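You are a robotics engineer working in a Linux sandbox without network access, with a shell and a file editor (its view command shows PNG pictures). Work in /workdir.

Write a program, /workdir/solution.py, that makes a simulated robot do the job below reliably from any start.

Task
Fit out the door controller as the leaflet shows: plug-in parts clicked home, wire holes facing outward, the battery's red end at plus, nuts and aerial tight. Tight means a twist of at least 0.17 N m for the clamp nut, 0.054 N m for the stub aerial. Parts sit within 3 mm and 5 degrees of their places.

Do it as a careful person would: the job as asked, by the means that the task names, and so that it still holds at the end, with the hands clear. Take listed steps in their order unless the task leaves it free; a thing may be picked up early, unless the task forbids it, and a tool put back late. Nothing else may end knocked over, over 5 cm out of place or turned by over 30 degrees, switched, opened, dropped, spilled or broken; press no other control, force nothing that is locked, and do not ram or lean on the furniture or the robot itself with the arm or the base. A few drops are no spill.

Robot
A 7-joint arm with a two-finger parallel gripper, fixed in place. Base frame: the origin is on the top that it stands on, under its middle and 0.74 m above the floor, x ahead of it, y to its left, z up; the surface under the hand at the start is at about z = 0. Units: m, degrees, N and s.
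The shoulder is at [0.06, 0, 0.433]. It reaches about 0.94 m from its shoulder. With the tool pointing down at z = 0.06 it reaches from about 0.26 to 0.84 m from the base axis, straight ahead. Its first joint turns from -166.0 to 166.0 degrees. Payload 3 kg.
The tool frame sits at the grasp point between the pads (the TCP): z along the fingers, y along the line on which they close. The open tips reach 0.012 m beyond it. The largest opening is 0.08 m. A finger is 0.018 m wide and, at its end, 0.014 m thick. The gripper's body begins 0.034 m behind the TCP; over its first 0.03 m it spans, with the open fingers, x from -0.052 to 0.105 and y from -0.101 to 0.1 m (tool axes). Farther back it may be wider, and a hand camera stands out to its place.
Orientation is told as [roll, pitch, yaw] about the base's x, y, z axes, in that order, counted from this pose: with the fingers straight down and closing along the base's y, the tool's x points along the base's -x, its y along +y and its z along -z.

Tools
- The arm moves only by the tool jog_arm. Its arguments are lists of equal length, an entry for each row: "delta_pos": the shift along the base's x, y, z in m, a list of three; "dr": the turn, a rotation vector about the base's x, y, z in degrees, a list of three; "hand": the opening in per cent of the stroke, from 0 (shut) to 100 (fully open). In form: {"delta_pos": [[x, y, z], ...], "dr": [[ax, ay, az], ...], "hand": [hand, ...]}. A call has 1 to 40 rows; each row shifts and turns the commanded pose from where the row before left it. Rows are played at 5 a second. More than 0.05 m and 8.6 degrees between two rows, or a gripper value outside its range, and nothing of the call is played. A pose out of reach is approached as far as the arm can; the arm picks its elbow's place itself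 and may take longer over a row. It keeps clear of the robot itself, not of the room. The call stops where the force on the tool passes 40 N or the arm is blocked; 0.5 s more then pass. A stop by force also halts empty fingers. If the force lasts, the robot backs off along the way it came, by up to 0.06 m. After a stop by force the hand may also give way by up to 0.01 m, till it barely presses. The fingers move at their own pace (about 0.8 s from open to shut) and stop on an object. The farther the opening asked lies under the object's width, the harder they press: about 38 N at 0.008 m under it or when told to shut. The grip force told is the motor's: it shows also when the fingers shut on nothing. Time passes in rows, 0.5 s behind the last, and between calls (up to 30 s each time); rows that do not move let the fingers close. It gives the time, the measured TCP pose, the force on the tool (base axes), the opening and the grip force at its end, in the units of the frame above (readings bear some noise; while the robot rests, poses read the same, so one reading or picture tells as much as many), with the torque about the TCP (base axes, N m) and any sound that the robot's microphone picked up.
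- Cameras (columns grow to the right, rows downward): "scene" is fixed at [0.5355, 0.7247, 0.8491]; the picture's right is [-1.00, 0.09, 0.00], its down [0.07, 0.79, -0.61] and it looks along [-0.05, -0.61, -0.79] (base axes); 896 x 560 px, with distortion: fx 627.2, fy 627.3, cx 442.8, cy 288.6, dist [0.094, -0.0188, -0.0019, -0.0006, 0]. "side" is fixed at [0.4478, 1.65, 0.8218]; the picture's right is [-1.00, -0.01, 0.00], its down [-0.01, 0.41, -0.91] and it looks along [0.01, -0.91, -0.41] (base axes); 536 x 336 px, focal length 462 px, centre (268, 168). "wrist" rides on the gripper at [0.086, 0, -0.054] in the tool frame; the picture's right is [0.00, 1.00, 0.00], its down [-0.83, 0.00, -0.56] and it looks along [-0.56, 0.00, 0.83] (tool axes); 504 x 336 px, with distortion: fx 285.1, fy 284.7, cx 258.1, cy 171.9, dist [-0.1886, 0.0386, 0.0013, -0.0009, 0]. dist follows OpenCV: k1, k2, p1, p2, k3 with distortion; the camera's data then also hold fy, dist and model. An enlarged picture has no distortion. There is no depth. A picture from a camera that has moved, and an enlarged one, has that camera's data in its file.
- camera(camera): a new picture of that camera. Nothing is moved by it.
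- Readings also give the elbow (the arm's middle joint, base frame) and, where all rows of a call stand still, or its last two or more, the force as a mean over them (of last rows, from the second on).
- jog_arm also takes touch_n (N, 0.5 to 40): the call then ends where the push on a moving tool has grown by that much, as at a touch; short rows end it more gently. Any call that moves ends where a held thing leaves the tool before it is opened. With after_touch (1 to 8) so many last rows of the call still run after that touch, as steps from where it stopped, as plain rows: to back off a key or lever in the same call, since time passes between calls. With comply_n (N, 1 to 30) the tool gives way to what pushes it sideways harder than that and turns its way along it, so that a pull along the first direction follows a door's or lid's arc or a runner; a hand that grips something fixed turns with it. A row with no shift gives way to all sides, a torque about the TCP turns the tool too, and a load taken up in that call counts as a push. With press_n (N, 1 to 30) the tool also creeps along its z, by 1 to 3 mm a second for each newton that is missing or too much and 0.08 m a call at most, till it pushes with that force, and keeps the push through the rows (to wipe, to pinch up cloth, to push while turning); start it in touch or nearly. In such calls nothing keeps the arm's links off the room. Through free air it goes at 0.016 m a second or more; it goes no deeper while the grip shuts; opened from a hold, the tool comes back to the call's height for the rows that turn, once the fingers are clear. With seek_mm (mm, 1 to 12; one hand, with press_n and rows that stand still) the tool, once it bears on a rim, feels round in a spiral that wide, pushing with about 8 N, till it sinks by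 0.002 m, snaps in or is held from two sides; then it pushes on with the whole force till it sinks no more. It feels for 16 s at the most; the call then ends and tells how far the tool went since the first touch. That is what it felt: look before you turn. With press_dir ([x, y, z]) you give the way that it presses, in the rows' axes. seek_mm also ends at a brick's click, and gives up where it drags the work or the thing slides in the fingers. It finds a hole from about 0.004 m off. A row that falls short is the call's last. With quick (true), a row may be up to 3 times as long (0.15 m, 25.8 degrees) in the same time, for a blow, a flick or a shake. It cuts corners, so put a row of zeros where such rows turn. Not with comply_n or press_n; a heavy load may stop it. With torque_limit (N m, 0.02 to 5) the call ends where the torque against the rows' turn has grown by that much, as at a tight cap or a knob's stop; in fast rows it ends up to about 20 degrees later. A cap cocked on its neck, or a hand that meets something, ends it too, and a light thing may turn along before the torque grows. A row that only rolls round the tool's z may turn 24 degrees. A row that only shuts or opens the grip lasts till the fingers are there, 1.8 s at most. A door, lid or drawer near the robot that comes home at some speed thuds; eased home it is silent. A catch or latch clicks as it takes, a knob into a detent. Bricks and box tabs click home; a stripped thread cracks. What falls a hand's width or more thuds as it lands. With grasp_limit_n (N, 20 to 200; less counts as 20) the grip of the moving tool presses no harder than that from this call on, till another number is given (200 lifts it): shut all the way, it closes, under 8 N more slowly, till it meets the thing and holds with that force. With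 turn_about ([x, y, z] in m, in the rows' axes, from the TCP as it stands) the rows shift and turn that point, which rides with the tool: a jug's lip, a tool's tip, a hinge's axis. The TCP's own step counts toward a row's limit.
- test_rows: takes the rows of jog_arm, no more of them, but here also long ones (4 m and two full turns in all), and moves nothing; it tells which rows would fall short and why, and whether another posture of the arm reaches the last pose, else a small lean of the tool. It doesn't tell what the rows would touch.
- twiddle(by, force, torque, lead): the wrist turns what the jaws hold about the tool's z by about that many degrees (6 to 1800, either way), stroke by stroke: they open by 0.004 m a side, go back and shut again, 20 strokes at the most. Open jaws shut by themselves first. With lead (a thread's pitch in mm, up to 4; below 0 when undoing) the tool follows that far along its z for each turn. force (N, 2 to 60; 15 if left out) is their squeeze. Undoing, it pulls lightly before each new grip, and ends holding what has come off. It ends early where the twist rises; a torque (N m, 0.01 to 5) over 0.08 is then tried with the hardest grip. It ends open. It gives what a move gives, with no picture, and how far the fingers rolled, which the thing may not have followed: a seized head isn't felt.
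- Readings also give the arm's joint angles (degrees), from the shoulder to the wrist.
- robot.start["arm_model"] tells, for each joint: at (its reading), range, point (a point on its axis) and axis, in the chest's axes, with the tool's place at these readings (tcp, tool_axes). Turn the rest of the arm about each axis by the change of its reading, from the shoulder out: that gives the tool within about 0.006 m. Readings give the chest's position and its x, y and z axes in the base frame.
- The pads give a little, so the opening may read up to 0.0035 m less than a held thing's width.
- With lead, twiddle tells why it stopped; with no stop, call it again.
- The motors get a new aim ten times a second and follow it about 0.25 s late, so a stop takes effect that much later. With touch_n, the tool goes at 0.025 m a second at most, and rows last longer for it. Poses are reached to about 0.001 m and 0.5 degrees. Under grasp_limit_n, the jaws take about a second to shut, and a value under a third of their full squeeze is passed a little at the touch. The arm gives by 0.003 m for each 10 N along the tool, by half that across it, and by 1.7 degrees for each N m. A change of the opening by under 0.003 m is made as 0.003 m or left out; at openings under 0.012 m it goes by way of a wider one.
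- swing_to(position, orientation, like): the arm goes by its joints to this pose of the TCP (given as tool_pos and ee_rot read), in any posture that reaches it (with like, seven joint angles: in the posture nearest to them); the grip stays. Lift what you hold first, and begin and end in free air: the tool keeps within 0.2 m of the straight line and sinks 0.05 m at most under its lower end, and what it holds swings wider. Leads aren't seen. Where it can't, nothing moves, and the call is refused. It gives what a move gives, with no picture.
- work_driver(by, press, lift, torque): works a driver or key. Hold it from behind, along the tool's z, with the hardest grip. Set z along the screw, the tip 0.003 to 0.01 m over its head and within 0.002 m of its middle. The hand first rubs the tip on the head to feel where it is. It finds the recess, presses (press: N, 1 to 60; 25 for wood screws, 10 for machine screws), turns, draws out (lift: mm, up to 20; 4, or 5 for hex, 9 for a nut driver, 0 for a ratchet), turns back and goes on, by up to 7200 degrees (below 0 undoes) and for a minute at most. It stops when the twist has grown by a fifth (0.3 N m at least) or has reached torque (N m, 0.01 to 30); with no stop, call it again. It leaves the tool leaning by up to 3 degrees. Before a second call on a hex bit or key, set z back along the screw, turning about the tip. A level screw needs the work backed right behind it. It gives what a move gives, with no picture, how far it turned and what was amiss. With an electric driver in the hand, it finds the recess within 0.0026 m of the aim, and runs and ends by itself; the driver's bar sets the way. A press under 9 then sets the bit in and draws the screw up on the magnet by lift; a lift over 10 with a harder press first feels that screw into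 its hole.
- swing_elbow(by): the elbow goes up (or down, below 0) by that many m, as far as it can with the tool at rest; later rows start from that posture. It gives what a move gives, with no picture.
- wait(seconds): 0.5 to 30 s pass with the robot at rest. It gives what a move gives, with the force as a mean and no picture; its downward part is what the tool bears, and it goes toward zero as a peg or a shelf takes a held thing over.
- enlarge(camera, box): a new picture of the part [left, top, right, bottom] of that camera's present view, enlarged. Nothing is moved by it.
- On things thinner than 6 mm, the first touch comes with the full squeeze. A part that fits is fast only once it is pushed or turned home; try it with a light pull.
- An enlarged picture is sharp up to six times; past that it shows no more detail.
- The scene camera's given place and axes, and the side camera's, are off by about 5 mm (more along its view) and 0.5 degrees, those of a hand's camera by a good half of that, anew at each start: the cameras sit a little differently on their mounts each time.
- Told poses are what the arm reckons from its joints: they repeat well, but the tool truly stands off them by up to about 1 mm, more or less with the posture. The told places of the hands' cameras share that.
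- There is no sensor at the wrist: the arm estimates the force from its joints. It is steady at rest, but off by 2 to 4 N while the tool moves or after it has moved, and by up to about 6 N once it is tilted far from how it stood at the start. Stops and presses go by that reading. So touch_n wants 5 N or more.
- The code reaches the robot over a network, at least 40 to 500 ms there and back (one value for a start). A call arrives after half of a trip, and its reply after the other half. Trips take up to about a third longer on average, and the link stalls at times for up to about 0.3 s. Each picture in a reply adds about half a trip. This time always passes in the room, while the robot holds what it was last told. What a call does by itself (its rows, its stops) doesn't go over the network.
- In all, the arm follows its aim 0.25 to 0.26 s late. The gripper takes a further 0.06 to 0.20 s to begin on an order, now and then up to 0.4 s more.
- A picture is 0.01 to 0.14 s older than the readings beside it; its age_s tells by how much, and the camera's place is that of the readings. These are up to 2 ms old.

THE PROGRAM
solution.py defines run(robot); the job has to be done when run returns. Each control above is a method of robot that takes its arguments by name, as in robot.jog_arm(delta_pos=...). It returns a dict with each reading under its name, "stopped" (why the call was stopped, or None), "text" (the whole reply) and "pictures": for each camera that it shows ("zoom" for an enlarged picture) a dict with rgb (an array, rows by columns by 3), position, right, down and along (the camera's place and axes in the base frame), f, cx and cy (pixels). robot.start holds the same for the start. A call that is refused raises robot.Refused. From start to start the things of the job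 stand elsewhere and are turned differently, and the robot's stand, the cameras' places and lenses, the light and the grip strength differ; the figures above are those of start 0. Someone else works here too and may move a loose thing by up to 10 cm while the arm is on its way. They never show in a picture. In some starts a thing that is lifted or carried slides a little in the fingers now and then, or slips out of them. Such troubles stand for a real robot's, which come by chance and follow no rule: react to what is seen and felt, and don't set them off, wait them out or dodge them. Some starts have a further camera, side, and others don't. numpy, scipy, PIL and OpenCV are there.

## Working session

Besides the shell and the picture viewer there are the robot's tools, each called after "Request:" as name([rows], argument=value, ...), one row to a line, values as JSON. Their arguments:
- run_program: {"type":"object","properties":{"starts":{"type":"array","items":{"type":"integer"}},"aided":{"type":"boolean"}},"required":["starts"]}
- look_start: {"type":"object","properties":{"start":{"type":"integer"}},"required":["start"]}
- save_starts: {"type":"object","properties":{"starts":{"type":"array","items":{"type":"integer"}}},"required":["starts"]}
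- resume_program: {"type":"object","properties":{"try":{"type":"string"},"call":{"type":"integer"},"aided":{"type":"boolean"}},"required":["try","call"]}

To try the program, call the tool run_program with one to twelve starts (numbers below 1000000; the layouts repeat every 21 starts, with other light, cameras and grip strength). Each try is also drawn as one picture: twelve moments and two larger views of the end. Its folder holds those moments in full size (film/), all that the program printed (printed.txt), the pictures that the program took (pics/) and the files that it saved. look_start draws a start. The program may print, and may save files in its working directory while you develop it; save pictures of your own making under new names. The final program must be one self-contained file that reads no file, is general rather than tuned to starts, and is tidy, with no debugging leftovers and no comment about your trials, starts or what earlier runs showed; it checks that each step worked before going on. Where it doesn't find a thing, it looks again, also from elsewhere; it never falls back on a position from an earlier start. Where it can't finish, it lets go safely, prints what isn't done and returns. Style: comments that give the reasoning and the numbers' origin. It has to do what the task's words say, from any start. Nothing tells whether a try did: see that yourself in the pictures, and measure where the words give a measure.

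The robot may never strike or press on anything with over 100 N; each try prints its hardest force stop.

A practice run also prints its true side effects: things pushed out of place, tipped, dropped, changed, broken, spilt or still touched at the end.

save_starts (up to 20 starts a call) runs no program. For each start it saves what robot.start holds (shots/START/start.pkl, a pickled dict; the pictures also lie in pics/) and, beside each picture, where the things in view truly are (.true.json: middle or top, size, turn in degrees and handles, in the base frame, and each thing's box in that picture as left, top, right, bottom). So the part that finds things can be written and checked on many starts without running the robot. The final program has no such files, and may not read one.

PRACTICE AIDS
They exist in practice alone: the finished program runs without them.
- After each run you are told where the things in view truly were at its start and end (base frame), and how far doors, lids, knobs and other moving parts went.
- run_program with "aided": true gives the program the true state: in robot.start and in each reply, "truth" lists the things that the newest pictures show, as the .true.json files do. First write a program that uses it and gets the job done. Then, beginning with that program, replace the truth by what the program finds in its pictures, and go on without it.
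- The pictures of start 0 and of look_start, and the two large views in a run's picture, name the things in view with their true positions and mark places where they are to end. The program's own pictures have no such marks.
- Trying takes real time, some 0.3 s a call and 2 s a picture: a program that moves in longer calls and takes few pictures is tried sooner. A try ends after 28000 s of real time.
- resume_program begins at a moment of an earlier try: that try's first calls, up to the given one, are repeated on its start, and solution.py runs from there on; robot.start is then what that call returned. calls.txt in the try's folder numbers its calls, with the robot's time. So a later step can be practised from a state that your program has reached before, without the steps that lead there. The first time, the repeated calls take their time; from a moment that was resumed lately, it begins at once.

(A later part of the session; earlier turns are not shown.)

```bash
cd /workdir && ls && wc -l src/*.py
```

```text
ba.py
bak
dbg.py
devlib.py
ds.py
dv.py
e1.py
e2.py
e3.py
e4.py
fake.py
fk.py
fk.sh
lg.py
mk.sh
mont.py
ortho.py
pics
runs
shots
snap.sh
solution.py
src
start0
t1.py
t10.py
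t11.py
t12.py
t13.py
t14.py
t15.py
t16.py
t17.py
t18.py
t19.py
t2.py
t20.py
t21.py
t3.py
t4.py
t5.py
t6.py
t7.py
t8.py
t9.py
tmp
truth.py
v
x_stock.py
   197 src/a_geometry.py
   145 src/b_models.py
   135 src/c_vision.py
    93 src/d_kinematics.py
   162 src/e_room.py
   176 src/f_arm.py
   120 src/g_board.py
   219 src/h_parts.py
   101 src/i_table.py
   205 src/j_bench.py
   229 src/k_plan.py
   372 src/m_job.py
  2154 total
```

```bash
cd /workdir && cat src/m_job.py
```

```text
# ---------------------------------------------------------------- handling the parts

def shares(kind, T, view, white, things):
    """The share of a part's edges that a view shows at the pose T, and the likeness of its paint."""
    sheet = Sheet(view, white, things, kind.shape, apply(T, kind.shape.middle))
    sheet.blur(0.4)
    return sheet.shares(sheet.probes(T, things), T)


class Hold:
    """A part between the pads, and its pose T in the tool's frame.

    One picture tells little about the distance from the camera, so T comes from where the part lay when it was
    taken. Later pictures are only compared with the first one, to see whether it has slid since.
    """

    def __init__(self, arm, white, part, squarely):
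        self.arm, self.white, self.part, self.kind, self.width, self.seen = arm, white, part, part.kind, arm.opening, None
        shape, lay = self.kind.shape, inv(arm.T) @ part.T
        # Shutting has turned the part's faces to the pads and centred it between them.
        across = pose(R=upright(Y))
        self.T = inv(across) @ righted(self.kind, across @ lay)
        self.T[1, 3] -= apply(self.T, shape.middle)[1]
        arm.load = np.vstack([apply(T, np.vstack([shape.corners[::3], shape.skin[0][::5]])) for T in (lay, self.T)])
        if squarely:
            view = self.photo()
            self.T = self.fit(view, self.T, (0.3, 0.3, 0.3, 0.7, 0.7, 0.7), (1, 0.8, 0.6, 0.4, 0.3, 0.3))
            self.seen = self.fit(view, self.T)
            self.edges = self.share(view, self.seen)

    @property
    def grasp(self):
        return inv(self.T)

    def photo(self):
        return self.arm.photo(apply(self.arm.T @ self.T, self.kind.shape.middle), self.kind.shape.radius + 0.008)

    def fit(self, view, T, doubt=(2, 0.3, 2, 1, 6, 1), sigmas=(1.5, 1.2, 1, 0.8, 0.6, 0.4, 0.3, 0.25, 0.2, 0.2)):
        """doubt is in mm and degrees, in the tool's axes: the pads fix the part across the jaws, along them it can slide and turn."""
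        tool = self.arm.T
        axes = np.kron(np.eye(2), tool[:3, :3])
        prior = axes @ np.diag((np.array(doubt) * np.repeat([MM, np.pi / 180], 3)) ** -2.0) @ axes.T
        return inv(tool) @ refine(self.kind.shape, tool @ T, [view], sigmas, (tool @ T, prior))[0]

    def share(self, view, T):
        return shares(self.kind, self.arm.T @ T, view, self.white, [])[0]

    def check(self):
        """Looks whether the part has slid between the pads, and follows it. Tells whether its pose is known."""
        if self.seen is None:
            return False
        view, corners = self.photo(), self.kind.shape.corners
        seen = self.fit(view, self.seen)
        edges = self.share(view, seen)
        if edges < self.edges - 0.15:
            # A longer slide, which goes the way of gravity, needs a better start.
            down = unit(-self.arm.T[2, :3] * [1, 0, 1])
            tries = [self.fit(view, pose(down * slid * MM, turn(Y, angle)) @ self.seen) for slid in (0, 3, 6) for angle in (-12, 0, 12)]
            best = max(tries, key=lambda T: self.share(view, T))
            if self.share(view, best) > edges + 0.08:
                seen, edges = best, self.share(view, best)
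        # Other light alone moves the fit by up to about 0.7 mm.
        if np.linalg.norm(apply(seen, corners) - apply(self.seen, corners), axis=1).max() > 0.8 * MM:
            self.T, self.seen = seen @ inv(self.seen) @ self.T, seen
        return edges > 0.3


class Job:
    """The leaflet's steps, each made of looking, taking, turning the part over where needed, and fitting it."""

    # Places to try where a part misses its seat (mm): along the camera's view, which is the least sure, and across it.
    PECKS = ((0, 0), (1.5, 0), (-1.5, 0), (0, 1.3), (0, -1.3), (3, 0), (-3, 0))
    # The twist to tighten with, about 1.5 times what the task asks for (N m), and the thread's pitch (mm).
    THREADS = {NUT: (0.26, 1.0), AERIAL: (0.085, 0.7)}

    def __init__(self, arm):
        self.arm, self.bench, self.hold = arm, Bench(arm), None
        # The opening that the jaws last shut from, and so can go back to.
        self.loose = STROKE

    def transit(self):
        return self.bench.transit([self.hold.part] if self.hold else [])

    def hover(self, T):
        """Goes to a place straight above the TCP pose T, in a posture from which the arm can sink to it."""
        arm, room = self.arm, self.transit()
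        q, cost = self.bench.room().reach(T[None], arm.q, 5.0)
        above = shifted(T, Z * max(0.03, arm.headroom(room, T)))
        postures = arm.joints.postures(above[None], 2.0)[0]
        way = np.nan_to_num(np.abs(postures - q[0]).max(1), nan=np.inf)
        if not (np.isfinite(cost[0] + way.min()) and arm.travel(room, above, postures[way.argmin()])):
            raise Trouble('no way for the arm')

    def come_down(self, T, force=8):
        """Sideways till the hand is over T, then down to it. Gives the height that is left."""
        over = shifted(T, Z * (self.arm.aim[2, 3] - T[2, 3]))
        if self.arm.slide(over, 0.04):
            raise Trouble(f'stopped: {self.arm.stopped}')
        return self.arm.sink(T, force)

    def look_again(self, part, views):
        """Checks with one more picture that the part lies as it did, and refines its pose."""
        bench, kind = self.bench, part.kind
        things = bench.fixed() + bench.others([part])
        views.append(self.arm.photo(part.middle, kind.shape.radius + 0.01))
        prior = np.diag(np.r_[2 * MM, 2 * MM, 0.4 * MM, np.radians([0.8, 0.8, 3])] ** -2.0)
        T = refine(kind.shape, part.T, views, (1.5, 1.2, 1, 0.8, 0.6, 0.5, 0.4, 0.3, 0.3), (part.T, prior), things)[0]
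        edges, paint = shares(kind, T, views[-1], bench.white, things)
        if edges < 0.33 or paint < -0.25:
            part.lose(part.middle)
            raise Trouble('the part is not where it was')
        part.T = T

    def take(self, part, move):
        """Shuts the jaws on the part."""
        arm, kind, views = self.arm, part.kind, []
        arm.jaws(move.opening)
        self.hover(move.hand)
        # From here on the part is described in the same way as the move does.
        part.T = planned = move.hand @ inv(move.grasp)
        self.look_again(part, views)
        change = level(part.T @ inv(planned))[:3, :3]
        shift = (part.middle - apply(planned, kind.shape.middle)) * [1, 1, 0]
        left = self.come_down(pose(move.hand[:3, 3] + shift, change @ move.hand[:3, :3]), 7)
        if arm.stopped:
            arm.slide(shifted(arm.aim, Z * 0.5 * MM))
        if left > 0.003:
            part.lose(part.middle)
            raise Trouble('the fingers met something above the part')
        self.look_again(part, views)
        self.loose = move.opening
        arm.jaws(0)
        # The pads' give makes the opening read up to 3.5 mm less than the part is wide.
        least, most = (move.width, move.width + 0.002) if move.goal is not None else (kind.shape.size.min(), move.opening - 0.002)
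        if not max(least - 0.004, 0.002) < arm.opening < most:
            part.lose(part.middle)
            raise Trouble('the jaws missed the part')
        self.hold = Hold(arm, self.bench.white, part, move.goal is not None)
        part.lose(part.middle)

    def let_go(self, slack):
        """Opens the jaws a little, and rises clear."""
        arm, hold = self.arm, self.hold
        arm.load, self.hold = np.zeros((0, 3)), None
        hold.part.lose(apply(arm.T @ hold.T, hold.kind.shape.middle))
        arm.jaws(max(spread(hold.width + MM, slack), arm.asked))
        arm.rise(self.bench.room([hold.part], hold.part.last[2] + hold.kind.shape.size.max() / 2 - 0.015), 0.02)

    def parking(self):
        """A TCP pose that sets the part on open ground about as it is held, and the ground's height."""
        arm, room = self.arm, self.bench.room()
        lean = np.degrees(np.arcsin(arm.T[2, 0]))
        points = np.vstack([fingers(arm.opening, FINGER.corners) + MM * Z, arm.load])
        hands, grounds, costs = [], [], []
        for (rank, spot), share, yaw in itertools.product(enumerate(self.bench.open_spots(room, arm.T[:3, 3])), (1, 0.6, 0.3, 0), range(0, 360, 30)):
            R = spin(2, yaw) @ spin(1, lean * share) @ DOWN
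            hands.append(pose(spot - Z * (points @ R[2]).min(), R))
            grounds.append(spot[2])
            costs.append(0.1 * rank + abs(lean) * (1 - share) / 30)
        hands = np.array(hands)
        costs += crowding(room, hands, arm.opening, spread(arm.opening, TAKING)) + room.reach(hands, arm.q)[1]
        return hands[costs.argmin()], grounds[costs.argmin()]

    def put(self, move=None):
        """Lays the part on open ground, as the move has it or else just as it is held, and looks how it has settled."""
        arm, hold = self.arm, self.hold
        shape, planned = hold.kind.shape, move is not None and move.goal is not None
        arm.rise(self.transit(), 0.02)
        T, ground = (move.goal @ move.grasp, apply(move.goal, shape.corners)[:, 2].min()) if planned else self.parking()
        self.hover(T)
        doubt = 0.008
        if hold.check() and planned:
            # If the part has turned between the pads, the hand makes up for as much of that as the table lets it.
            room, hand = self.bench.room(), T
            error = np.degrees(difference(move.goal, hand @ hold.T)[3:] @ hand[:3, 1])
            for R in [turn(hand[:3, 1], error * share) for share in (1, 0.6, 0.3, 0)] + [upright(-hand[:3, 2])]:
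                T = grounded(shape, pose(hand[:3, 3], R @ hand[:3, :3]) @ hold.T, ground) @ hold.grasp
                if np.isfinite(crowding(room, shifted(T, Z * MM)[None], hold.width, spread(hold.width, TAKING))[0]):
                    break
            doubt = 0.003
        left = self.come_down(shifted(T, Z * doubt), 6) + doubt
        if not arm.stopped:
            left = arm.sink(shifted(T, -Z * doubt), 5, 0.008) - doubt
        if left > doubt + 0.003:
            self.bench.avoid(apply(arm.T @ hold.T, shape.middle))
            raise Trouble('something is in the way of the part')
        arm.slide(shifted(arm.aim, Z * 0.4 * MM))
        self.let_go(TAKING)
        self.bench.study(hold.part, hold.part.last, 0.015)

    def line_up(self, seat):
        """Brings the part close over its seat, and measures both from there. Gives the seat as seen."""
        arm, bench, hold = self.arm, self.bench, self.hold
        arm.rise(self.transit(), 0.02)
        self.hover(seat @ hold.grasp)
        self.check_hold(seat)
        if self.come_down(shifted(seat @ hold.grasp, Z * (hold.part.entry + 0.008))) > 0.003:
            raise Trouble('something is in the way of the part')
        self.check_hold(seat)
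        views = [arm.photo(seat[:3, 3], radius) for radius in (0.03, 0.07)]
        blockers = bench.others() + [(hold.kind.shape, arm.T @ hold.T)]
        # What the arm reckons of its pose is off by up to 1 mm, differently in each posture.
        prior = bench.board, belief(0.7, 0.15, 0.15)
        board = refine(CHASSIS, bench.board, views, (1.2, 1, 0.8, 0.6, 0.4, 0.3, 0.3, 0.25), prior, blockers)[0]
        return board @ inv(bench.board) @ seat

    def check_hold(self, seat):
        """Makes sure that the part, as it is held now, can still go into its seat."""
        hold, room = self.hold, self.bench.room()
        known = hold.check()
        T = shifted(seat @ hold.grasp, Z * 0.002)[None]
        free = np.isfinite(crowding(room, T, hold.width, spread(hold.width, LEAVING - MM)) + room.reach(T)[1])[0]
        on_axis = hold.T[2, 2] < -np.cos(np.radians(3)) and np.hypot(*hold.grasp[:2, 3]) < 1.5 * MM
        if not (known and free and (on_axis or hold.kind.fixing != 'screw')):
            raise Trouble('the part has slid too far between the pads')

    def push_home(self, T, hard):
        """Pushes the part down till the hand is at T. Tells whether it is home, or a nut or the aerial on its thread."""
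        arm, part = self.arm, self.hold.part
        if part.kind.fixing == 'screw':
            # On its thread's tip a part stands 4 mm or more lower than beside it.
            return arm.push(T, 6) < part.entry - 0.0024
        if part.kind.fixing == 'lay':
            left = arm.push(T, 10)
            return left < 0.002 or left < part.entry - 0.002 and arm.push(T, 20) < 0.002
        arm.clicked = False
        # Only a part that has found the socket's mouth gets the full force, unless nothing else has helped.
        for force in (14, 24, 34, 45):
            left = arm.push(T, force)
            if arm.clicked or force > 20 and left > 0.004 and not hard:
                break
        return arm.clicked

    def enter(self, seat):
        """Gets the part home or onto its thread, trying round about where it misses. Gives the seat as felt."""
        arm, hold = self.arm, self.hold
        for hard, (along, across) in itertools.product((False, True), self.PECKS):
            side = unit((seat @ hold.grasp)[:3, 1] * [1, 1, 0])
            tried = shifted(seat, (along * np.cross(Z, side) + across * side) * MM)
            arm.slide(shifted(tried @ hold.grasp, Z * max(arm.aim[2, 3] - (tried @ hold.grasp)[2, 3], hold.part.entry + 0.002)), touch_n=10)
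            if self.push_home(tried @ hold.grasp, hard):
                return tried
            out = max((tried @ hold.grasp)[2, 3] + hold.part.entry, arm.T[2, 3]) + 0.003
            if arm.slide(shifted(arm.aim, Z * (out - arm.aim[2, 3])), touch_n=30):
                self.let_go(LEAVING)
                raise Trouble('the part is stuck')
            self.check_hold(seat)
        raise Trouble('the part does not go in')

    def screw(self, seat):
        """Turns the part down its thread. Tells whether the twist rose to what is asked for."""
        arm, hold = self.arm, self.hold
        torque, pitch = self.THREADS[hold.kind]
        home = seat[:3, 3] + Z * hold.grasp[2, 3]
        left, arm.load, arm.asked = arm.T[2, 3] - home[2], np.zeros((0, 3)), spread(hold.width, 0.012)
        # A nut takes six turns and the aerial three. The hand wanders as it works, so it is set true after every two.
        for _ in range(6):
            reply = arm.robot.twiddle(by=720, force=20, torque=torque, lead=pitch)
            arm.read(reply)
            left -= pitch * MM * reply['fingers rolled'] / 360
            arm.slide(pose(home + Z * max(left, 0), upright(-arm.T[:3, 2]) @ arm.T[:3, :3]), touch_n=10)
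            if 'rose to the torque' in reply['text']:
                return True
        return False

    def seat(self, seat, standing_in):
        """Fits the held part, which may stand in its seat already."""
        arm, hold = self.arm, self.hold
        part, screws = hold.part, hold.kind.fixing == 'screw'
        if standing_in and (screws or self.push_home(shifted(arm.aim, Z * (seat - arm.T @ hold.T)[2, 3]), True)):
            seat = shifted(seat, (arm.T @ hold.T - seat)[:3, 3] * [1, 1, 0])
        else:
            seat = self.enter(self.line_up(seat))
        part.tight = screws and self.screw(seat)
        self.let_go(LEAVING)
        if part.kind.fixing == 'click':
            part.T, part.fitted = self.bench.board @ part.seat, True

    def choose(self, part, shunned, stops):
        """The next move for a part; where it cannot be got at, one that takes a neighbour out of the way."""
        bench = self.bench
        room, room_with, seat = bench.room([part]), bench.room(), bench.board @ part.seat
        setting = part, room, room_with, seat, bench.open_spots(room, seat[:3, 3]), shunned
        move = plan(*setting, stops) or stops < 3 and plan(*setting, 3)
        if not move or np.sum(reluctance(move.hand[None], shunned)) > 0:
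            move = snatch(part, room, room_with, shunned) or move
        if move:
            return part, move
        loose = [other for other in bench.parts if other.T is not None and not other.fitted and other is not part]
        for other in sorted(loose, key=lambda other: np.linalg.norm(other.middle - part.middle))[:3]:
            move = np.linalg.norm(other.middle - part.middle) < 0.13 and snatch(other, bench.room([other]), room_with, shunned)
            if move:
                return other, move
        part.lose(part.middle)
        raise Trouble('there is no way to take the part')

    def recover(self, trouble):
        """Gets the hand free and empty after trouble: what it holds is laid down, never let fall."""
        arm = self.arm
        for attempt in range(4):
            try:
                if self.hold and isinstance(trouble, Slipped):
                    self.hold.part.lose(arm.T[:3, 3])
                    arm.load, self.hold = np.zeros((0, 3)), None
                    self.loose = 0
                if self.hold is None:
                    if arm.asked == 0:
                        arm.jaws(self.loose)
                    arm.rise(self.transit(), 0.02)
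                elif attempt < 2 and 'held back' not in str(trouble):
                    self.put()
                else:
                    arm.sink(shifted(arm.aim, -Z * arm.aim[2, 3]), 6)
                    arm.slide(shifted(arm.aim, Z * 0.5 * MM))
                    self.let_go(LEAVING)
                return
            except Trouble as more:
                trouble = more

    def fit(self, part):
        """Brings one part to its seat, whatever happens to it on the way."""
        bench, shunned, stops = self.bench, [], 3
        for _ in range(16):
            try:
                if part.T is None and not bench.find_again(part):
                    return
                beside, above, angle = bench.off_seat(part)
                standing_in = beside < 0.0025 and above < part.entry - MM and angle < 7
                if standing_in and abs(above) < 0.002 and (part.tight or part.kind.fixing == 'lay' and angle < 3):
                    part.T, part.fitted = bench.board @ part.seat, True
                    return
                taken, move = self.choose(part, shunned, stops)
                shunned.append(move.hand)
                self.take(taken, move)
                if move.seats:
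                    self.seat(move.goal, standing_in)
                else:
                    self.put(move)
                    stops = 3 if move.goal is None else max(stops - 1, 0)
                shunned.pop()
                if part.fitted:
                    return
            except Trouble as trouble:
                print(f'{part.kind.name}: {trouble}')
                self.recover(trouble)
                stops = 3

    def work(self):
        """Goes through the leaflet's steps; what would not go in its turn gets a second chance at the end."""
        parts = self.bench.parts
        self.bench.take_stock()
        # The clamp goes onto the battery, and the nuts onto the clamp.
        needs = {CLAMP: BATTERY, NUT: CLAMP}
        for part in parts + parts:
            if not part.fitted and all(other.fitted for other in parts if other.kind is needs.get(part.kind)):
                self.fit(part)
        self.arm.rise(self.transit(), 0.2 - self.arm.T[2, 3])


def run(robot):
    job = None
    try:
        job = Job(Arm(robot))
        job.work()
    except (Trouble, robot.Refused) as trouble:
        print(f'Stopped: {trouble}')
        if job:
            job.recover(trouble)
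    missing = [part.kind.name for part in job.bench.parts if not part.fitted] if job else [kind.name for kind, *_ in STEPS]
    print('Not done: ' + ', '.join(missing) if missing else 'All parts are fitted.')
```

```bash
cd /workdir && cat src/f_arm.py src/e_room.py
```

```text
# ---------------------------------------------------------------- moving and taking pictures

class Trouble(Exception):
    """A step did not go as planned."""


class Slipped(Trouble):
    """The part has left the fingers."""


STROKE = 0.08
GIVE = 0.3 * MM  # how far the arm gives along the tool for each newton


class Arm:
    """The robot's controls in terms of poses, with the latest readings.

    T is the TCP's measured pose; aim is the commanded one, which rows start from. T wanders round it by some tenths of a mm.
    """

    def __init__(self, robot):
        self.robot, self.joints = robot, Joints(robot.start)
        self.load, self.clicked = np.zeros((0, 3)), False
        self.read(robot.start)
        self.asked = self.opening
        lens = robot.start['pictures']['wrist']
        self.lens = np.array([[lens['f'], 0, lens['cx']], [0, lens.get('fy', lens['f']), lens['cy']], [0, 0, 1]])
        self.distortion, self.frame = np.array(lens.get('dist', np.zeros(5)), float), np.array(lens['rgb'].shape[1::-1])
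        self.mount = inv(self.T) @ self.told_camera(lens)
        self.correction = pose()

    @staticmethod
    def told_camera(picture):
        U, _, V = np.linalg.svd(np.array([picture['right'], picture['down'], picture['along']]).T)
        return pose(picture['position'], U @ V)

    def read(self, reply, aim=None):
        """Takes in the reply to a move that was aimed at a pose. Gives why it ended early, or an empty text."""
        self.T = pose(reply['tool_pos'], Rotation.from_euler('xyz', reply['ee_rot'], degrees=True).as_matrix() @ DOWN)
        self.q, self.opening = np.array(reply['joint angles']), reply['opening']
        self.clicked |= 'snap' in str(reply.get('heard'))
        self.stopped = reply.get('stopped') or 'out of reach' * ('out of reach' in reply.get('text', ''))
        self.aim = self.T if self.stopped or aim is None else aim
        if len(self.load) and self.asked == 0 and ('left the tool' in self.stopped or self.opening < 0.002):
            raise Slipped('the part slipped out of the fingers')
        return self.stopped

    def slide(self, T, speed=0.025, **options):
        """A straight move at the opening last asked for. Gives why it ended early, or an empty text."""
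        start, step = self.aim, difference(T, self.aim)
        # Five rows a second, and at most 6 degrees in a row.
        count = int(np.clip(np.ceil(max(np.linalg.norm(step[:3]) * 5 / speed, np.degrees(np.linalg.norm(step[3:])) / 6)), 1, 40))
        self.read(self.robot.jog_arm(delta_pos=[(step[:3] / count).tolist()] * count, dr=[np.degrees(step[3:] / count).tolist()] * count,
                                     hand=[float(np.clip(100 * self.asked / STROKE, 0, 100))] * count, **options), T)
        if 'as much as was asked' in self.stopped and step[:3].any():
            # After a touch the commanded pose stays on the line, as far along as the tool got.
            self.aim = nudged(start, step * ((self.T - start)[:3, 3] @ step[:3]) / (step[:3] @ step[:3]))
        return self.stopped

    def jaws(self, opening):
        self.asked = opening
        self.slide(self.aim)

    def sink(self, T, force, speed=0.025):
        """Feels its way down to T. Gives the height that is left."""
        left = np.inf
        # The estimated force can mistake the joints' friction for a touch, but hardly twice at one height.
        for _ in range(4):
            before, stopped = left, self.slide(T, speed, touch_n=force)
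            left = self.T[2, 3] - T[2, 3]
            if not stopped or left < MM or before - left < 0.7 * MM:
                break
        return left

    def push(self, T, force):
        """Presses down towards T with about that force, and eases off again. Gives the height that is left."""
        # A stop comes 0.3 s late; at 8 mm/s that is 8 N more.
        if not self.slide(shifted(T, -Z * (MM + force * GIVE)), 0.008, touch_n=min(force, 40)):
            left = self.T[2, 3] - T[2, 3]
            self.slide(shifted(self.aim, Z * (self.T[2, 3] - self.aim[2, 3])), 0.05)
            return left
        return self.T[2, 3] - T[2, 3]

    def outline(self):
        """Points of the fingers and of what they hold, in the tool's frame."""
        return np.vstack([fingers(self.opening, FINGER_SKIN[::2]), self.load])

    def headroom(self, room, T):
        """How far the hand has to rise from T to be well over everything."""
        return 0.024 - room.gap(T[None], np.vstack([HAND_SKIN, self.outline()]), 15)[0]

    def rise(self, room, least=0.0):
        """Straight up, by `least` or as far as it takes to be well over everything."""
        height = max(least, self.headroom(room, self.T))
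        if height > 0.004 and self.slide(shifted(self.aim, Z * height), touch_n=32) not in ('', 'out of reach'):
            raise Trouble('the hand is held back')

    def swing(self, T, q):
        angles = Rotation.from_matrix(T[:3, :3] @ DOWN).as_euler('xyz', degrees=True)
        try:
            self.read(self.robot.swing_to(position=T[:3, 3].tolist(), orientation=angles.tolist(), like=q.tolist()), T)
        except self.robot.Refused:
            # The same way in short straight pieces, with the arm picking its elbow's place itself.
            between = np.linspace(self.q, q, int(np.abs(q - self.q).max() / 10) + 2)[1:-1]
            for U in (*self.joints.chain(between)[0], T):
                if self.slide(U, 0.06):
                    break
        if self.stopped:
            raise Trouble(f'stopped on the way: {self.stopped}')

    def travel(self, room, T, q):
        """Through free air to the TCP pose T, in the posture q. Tells whether there is a way."""
        self.rise(room)
        way = room.low_route(self.q, q, self.outline()) if len(self.load) else None
        if way is None:
            way = room.route(self.q, q, self.outline())
        if way is not None:
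            for posture in way[:-1]:
                self.swing(self.joints.chain(posture)[0], posture)
            self.swing(T, q)
        return way is not None

    def pixel(self, point):
        """Where a point lies in the wrist camera's raw picture, and its distance along the view."""
        c = apply(inv(self.T @ self.mount @ self.correction), point)
        if c[2] < 0.02 or np.hypot(c[0], c[1]) > 1.3 * c[2]:
            return np.full(2, -1.0), c[2]
        return cv2.projectPoints(c[None], np.zeros(3), np.zeros(3), self.lens, self.distortion)[0].ravel(), c[2]

    def photo(self, point, radius):
        """An enlarged picture of a ball round a point."""
        centre, distance = self.pixel(point)
        # Past six times an enlargement shows no more.
        size = self.frame * np.clip(2 * radius * self.lens[1, 1] / max(distance, 0.02) / self.frame[1], 1 / 6, 1)
        return self.enlarge(np.clip(centre - size / 2, 0, self.frame - size), size)

    def quarters(self):
        """All that the wrist camera sees, in four pictures that overlap a little."""
        return [self.enlarge(0.46 * self.frame * corner, 0.54 * self.frame) for corner in itertools.product((0, 1), repeat=2)]

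    def enlarge(self, corner, size):
        box = np.r_[corner, corner + size].round().astype(int).tolist()
        picture = self.robot.enlarge(camera='wrist', box=box)['pictures']['zoom']
        # The robot counts pixels from the picture's corner, this program from the first pixel's middle.
        view = View(picture['rgb'], picture['f'], [picture['cx'] - 0.5, picture['cy'] - 0.5], self.told_camera(picture))
        view.told, view.T = view.T, view.T @ self.correction
        # The arm goes on settling by up to 1 mm after a move, so the camera's pose is the newest news of the tool's.
        self.T = view.told @ inv(self.mount)
        view.blockers = [(FINGER, self.T @ side @ pose(Y * self.opening / 2)) for side in TWO_WAYS]
        return view

    def look_at(self, room, point, distance, earlier=(), apart_by=35.0, steepest=45.0, rolls=()):
        """Brings the wrist camera to face a point, from a direction at least `apart_by` degrees from the `earlier` ones.

        rolls are earlier directions of the picture's right, which the new one has to differ from. Tells whether it got there.
        """
        rays = [Z] + [turn(Z, a) @ turn(Y, tilt) @ Z for tilt in (20, 33, 45) if tilt <= steepest for a in range(0, 360, 30)]
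        rays = np.array([r for r in rays if all(r @ unit(e) < np.cos(np.radians(apart_by)) for e in earlier)]).reshape(-1, 3)
        cameras = []
        for far in distance * np.array([1.0, 1.25, 1.6]):
            # What stands beside the point must not hide the point's surroundings either.
            round_it = point + 0.015 * np.array([Z / 2, X, Y, -X, -Y])[:, None]
            clear = room.in_sight(point + far * rays, round_it).sum(0)
            for ray in rays[clear >= max(clear.max(initial=0) - 1, 2)]:
                right = unit(np.cross(Y, ray))
                facing = np.c_[right, np.cross(-ray, right), -ray]
                cameras += [pose(point + far * ray, facing @ spin(2, roll)) for roll in range(0, 360, 30)]
        cameras = np.array([c for c in cameras if all(c[:3, 0] @ r < 0.55 for r in rolls)]).reshape(-1, 4, 4)
        T = cameras @ inv(self.mount)
        free = (room.gap(T, np.vstack([HAND_OUTLINE, fingers(STROKE, FINGER.corners), self.load]), 15) > 0.04) & (T[:, 2, 2] < -0.4)
        T, cameras = T[free], cameras[free]
        q, cost = room.reach(T, self.q, 15.0)
        cost += 1.2 * (np.linalg.norm(cameras[:, :3, 3] - point, axis=1) / distance - 1)
        return any(self.travel(room, T[k], q[k]) for k in np.argsort(cost)[:6] if np.isfinite(cost[k]))


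# ---------------------------------------------------------------- what is in the hand's way

class Room:
    """The height of everything on the table, on a 1 mm grid round `centre`.

    A height map has no overhangs, so wherever the hand is free it can also rise straight up.
    """

    CELLS, UNIT = 1400, 0.1 * MM

    def __init__(self, joints, centre, things=(), heights=None, lid=0.0):
        self.joints, self.centre = joints, np.asarray(centre)[:2]
        self.origin = self.centre - self.CELLS * MM / 2
        self.heights = np.zeros((self.CELLS, self.CELLS), np.int16) if heights is None else heights.copy()
        self.spread = {0: self.heights}
        # The lid is the height of whatever may stand anywhere without being known.
        self.lid = lid
        for shape, T in things:
            for piece in shape.pieces:
                self.stamp(piece, T)

    def with_things(self, things, lid=0.0):
        return Room(self.joints, self.centre, things, self.heights, lid)

    def spots(self, every=1):
        """The middles of the cells, at their heights."""
        x, y = np.meshgrid(*(self.origin[:, None] + (np.arange(0, self.CELLS, every) + 0.5) * MM), indexing='ij')
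        return np.stack([x, y, self.heights[::every, ::every] * self.UNIT], -1)

    def stamp(self, piece, T):
        corners = (apply(T, piece.corners)[:, :2] - self.origin) / MM
        (i0, j0), (i1, j1) = np.clip([np.floor(corners.min(0)), np.ceil(corners.max(0))], 0, self.CELLS).astype(int)
        x, y = self.origin[0] + (np.arange(i0, i1)[:, None] + 0.5) * MM, self.origin[1] + (np.arange(j0, j1) + 0.5) * MM
        top, bottom = np.full((i1 - i0, j1 - j0), 2.0), np.full((i1 - i0, j1 - j0), -2.0)
        for a, b, c, d in piece.planes @ inv(T):
            level = -(a * x + b * y + d) / (c if abs(c) > 1e-6 else 1e-6)
            top, bottom = (np.minimum(top, level), bottom) if c > -1e-6 else (top, np.maximum(bottom, level))
        patch = self.heights[i0:i1, j0:j1]
        patch[:] = np.maximum(patch, np.where(top >= bottom, top / self.UNIT, 0))

    def height(self, points, margin=0):
        """The greatest height within `margin` mm of each point."""
        if margin not in self.spread:
            size = 2 * margin + 1
            disc = cv2.getStructuringElement(cv2.MORPH_ELLIPSE if margin < 9 else cv2.MORPH_RECT, (size, size))
            self.spread[margin] = cv2.dilate(self.heights, disc)
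        cell = ((points[..., :2] - self.origin) / MM).astype(np.int32).clip(0, self.CELLS - 1)
        return self.spread[margin][cell[..., 0], cell[..., 1]] * self.UNIT

    def gap(self, T, points, margin):
        """For each pose, how far the points carried by it stay above everything within `margin` mm of them."""
        batches = (place(T[i:i + 200], points) for i in range(0, len(T), 200))
        gaps = [(p[..., 2] - np.maximum(self.height(p, margin), self.lid)).min(-1) for p in batches]
        return np.concatenate(gaps) if gaps else np.zeros(0)

    def arm_gap(self, q):
        """How far the arm stays from the room and from itself."""
        if 'balls' not in self.spread:
            coarse = self.heights.reshape(self.CELLS // 10, 10, -1, 10).max((1, 3)) * self.UNIT
            distance = np.maximum(np.hypot(*np.mgrid[-8:9, -8:9]) * 0.01 - 0.02, 0)
            cap = np.sqrt(np.maximum(BALL ** 2 - distance ** 2, 0))
            self.spread['balls'] = ndimage.grey_dilation(coarse, footprint=distance <= BALL, structure=cap, mode='nearest')
        T, balls = self.joints.chain(q)
        cell = ((balls[..., :2] - self.origin) / 0.01).astype(int).clip(0, self.CELLS // 10 - 1)
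        above = (balls[..., 2] - np.maximum(self.spread['balls'][cell[..., 0], cell[..., 1]], self.lid + BALL)).min(-1)
        return np.minimum(above, self.joints.self_gap(q, T, balls))

    def reach(self, T, near=None, step=10.0):
        """The best posture for each TCP pose and its cost (infinite if none is free); `near` favours short moves."""
        q = self.joints.postures(T, step)
        cost = np.nan_to_num(self.joints.strain(q), nan=np.inf)
        if near is not None:
            way = np.abs(q - near)
            cost = cost + np.nan_to_num(way.max(-1) / 250 + way.sum(-1) / 1500)
        # Only the cheapest dozen of each pose are worth the test for collisions.
        order = np.argsort(cost, 1)[:, :12]
        q, cost = np.take_along_axis(q, order[..., None], 1), np.take_along_axis(cost, order, 1)
        real = np.isfinite(cost)
        gap = self.arm_gap(q[real])
        cost[real] += np.where(gap > 0.008, 0.5 * np.maximum(1 - gap / 0.035, 0), np.inf)
        best = cost.argmin(1)
        return q[np.arange(len(T)), best], cost[np.arange(len(T)), best]

    def way_is_free(self, q0, q1, load):
        """Whether hand, load (points in the tool's frame) and arm stay clear while the joints run evenly from q0 to q1."""
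        share = np.linspace(0, 1, int(np.abs(q1 - q0).max() / 1.5) + 3)[:, None]
        q = q0 + share * (q1 - q0)
        T = self.joints.chain(q)[0]
        p = T[:, :3, 3]
        # swing_to takes this direct way only while the tool stays near the straight line and does not sink.
        off_line = np.linalg.norm(p - p[0] - share * (p[-1] - p[0]), axis=1).max()
        if off_line > 0.16 or p[:, 2].min() < min(p[0, 2], p[-1, 2]) - 0.035:
            return False
        # The ends may be as tight as they are; away from them the way has to be wide.
        from_end = np.minimum(np.abs(q - q0).max(1), np.abs(q - q1).max(1))
        points, arm = np.vstack([HAND_SKIN, load]), self.arm_gap(q)
        tight, wide = self.gap(T[from_end <= 4], points, 4), self.gap(T[from_end > 4], points, 15)
        return ((tight > min(tight[0] - 0.002, 0.003)).all() and (wide > 0.02).all()
                and (arm > np.minimum(min(arm[0] - 0.002, 0) + 0.001 * from_end, 0.01)).all())

    def low_route(self, q0, q1, load):
        """Postures from q0 to q1 that keep the load low and over the table, in case it slips out; None if they are not free."""
        legs = int(np.abs(q1 - q0).max() / 30) + 1
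        share = np.linspace(0, 1, 8 * legs + 1)[:, None]
        even = q0 + share * (q1 - q0)
        T = self.joints.chain(even)[0]
        # The hand turns as evenly running joints would turn it, but goes straight, only keeping its distance from the robot.
        line = (T[0, :3, 3] + share * (T[-1, :3, 3] - T[0, :3, 3]) - self.joints.shoulder)[:, :2]
        out = np.linalg.norm(line, axis=1)
        T[:, :2, 3] = self.joints.shoulder[:2] + line * np.maximum(min(out[0], out[-1], 0.38) / out, 1)[:, None]
        ends = T[[0, -1], 2, 3]
        T[:, 2, 3] = ndimage.maximum_filter1d(T[:, 2, 3] + 0.032 - self.gap(T, np.vstack([HAND_SKIN, load]), 15), 17)
        found = self.joints.postures(T[::8], 2.0)
        way = found[np.arange(legs + 1), np.nan_to_num(((found - even[::8, None]) ** 2).sum(-1), nan=np.inf).argmin(1)]
        # Straight up at the start, or straight down at the end, only where that is more than a little.
        first, last = T[[0, -1], 2, 3] - ends < 0.012
        way = np.vstack([q0, way[int(first):legs + 1 - int(last)], q1])
        if np.isfinite(way).all() and all(np.abs(b - a).max() < 75 and self.way_is_free(a, b, load) for a, b in zip(way, way[1:])):
            return way[1:]
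        return None

    def route(self, q0, q1, load):
        """The postures to swing through from q0 to q1: straight if that is free, else up, over and down."""
        nodes = [q0, q1]
        ends = self.joints.chain(np.array(nodes))[0]
        for rise in (0.05, 0.13, 0.25):
            for q, T in zip((q0, q1), ends):
                found, cost = self.reach(shifted(T, rise * Z)[None], q, 4.0)
                nodes += [found[0]] if np.isfinite(cost[0]) else []
        # Easy postures with the hand 0.4 m over the table, 0.42 m out, join whatever else cannot be joined.
        bearings = np.degrees(np.arctan2(*(ends[:, 1::-1, 3] - self.joints.shoulder[1::-1]).T))
        nodes += [np.array([bearing, -15, 0, 140, 0, 55, roll]) for bearing, roll in
                  zip(np.linspace(*bearings, 3), np.linspace(q0[6], q1[6], 3))]
        nodes += [(q0 + nodes[-3]) / 2, (q1 + nodes[-1]) / 2]
        nodes = np.array(nodes)
        seconds = 1 + np.abs(nodes[:, None] - nodes).max(-1) / 40
        free = {}
        while True:
            time, before = dijkstra(seconds, indices=0, return_predecessors=True)
            if not np.isfinite(time[1]):
                return None
            way = [1]
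            while way[0] != 0:
                way.insert(0, before[way[0]])
            for a, b in zip(way, way[1:]):
                if (a, b) not in free:
                    free[a, b] = self.way_is_free(nodes[a], nodes[b], load)
                if not free[a, b]:
                    seconds[a, b] = np.inf
                    break
            else:
                return nodes[way[1:]]

    def in_sight(self, eyes, points, clear=0.03):
        """Which eyes have a free line to which points (the two broadcast), not counting its last `clear` m."""
        way = eyes - points
        along = clear + np.linspace(0, 1, 30) ** 1.7 * (np.linalg.norm(way, axis=-1, keepdims=True) - clear)
        line = points[..., None, :] + unit(way)[..., None, :] * along[..., None]
        past_robot = np.linalg.norm(line[..., :2] - self.joints.shoulder[:2], axis=-1) > 0.09
        return ((line[..., 2] > self.height(line, 4)) & past_robot).all(-1)
```

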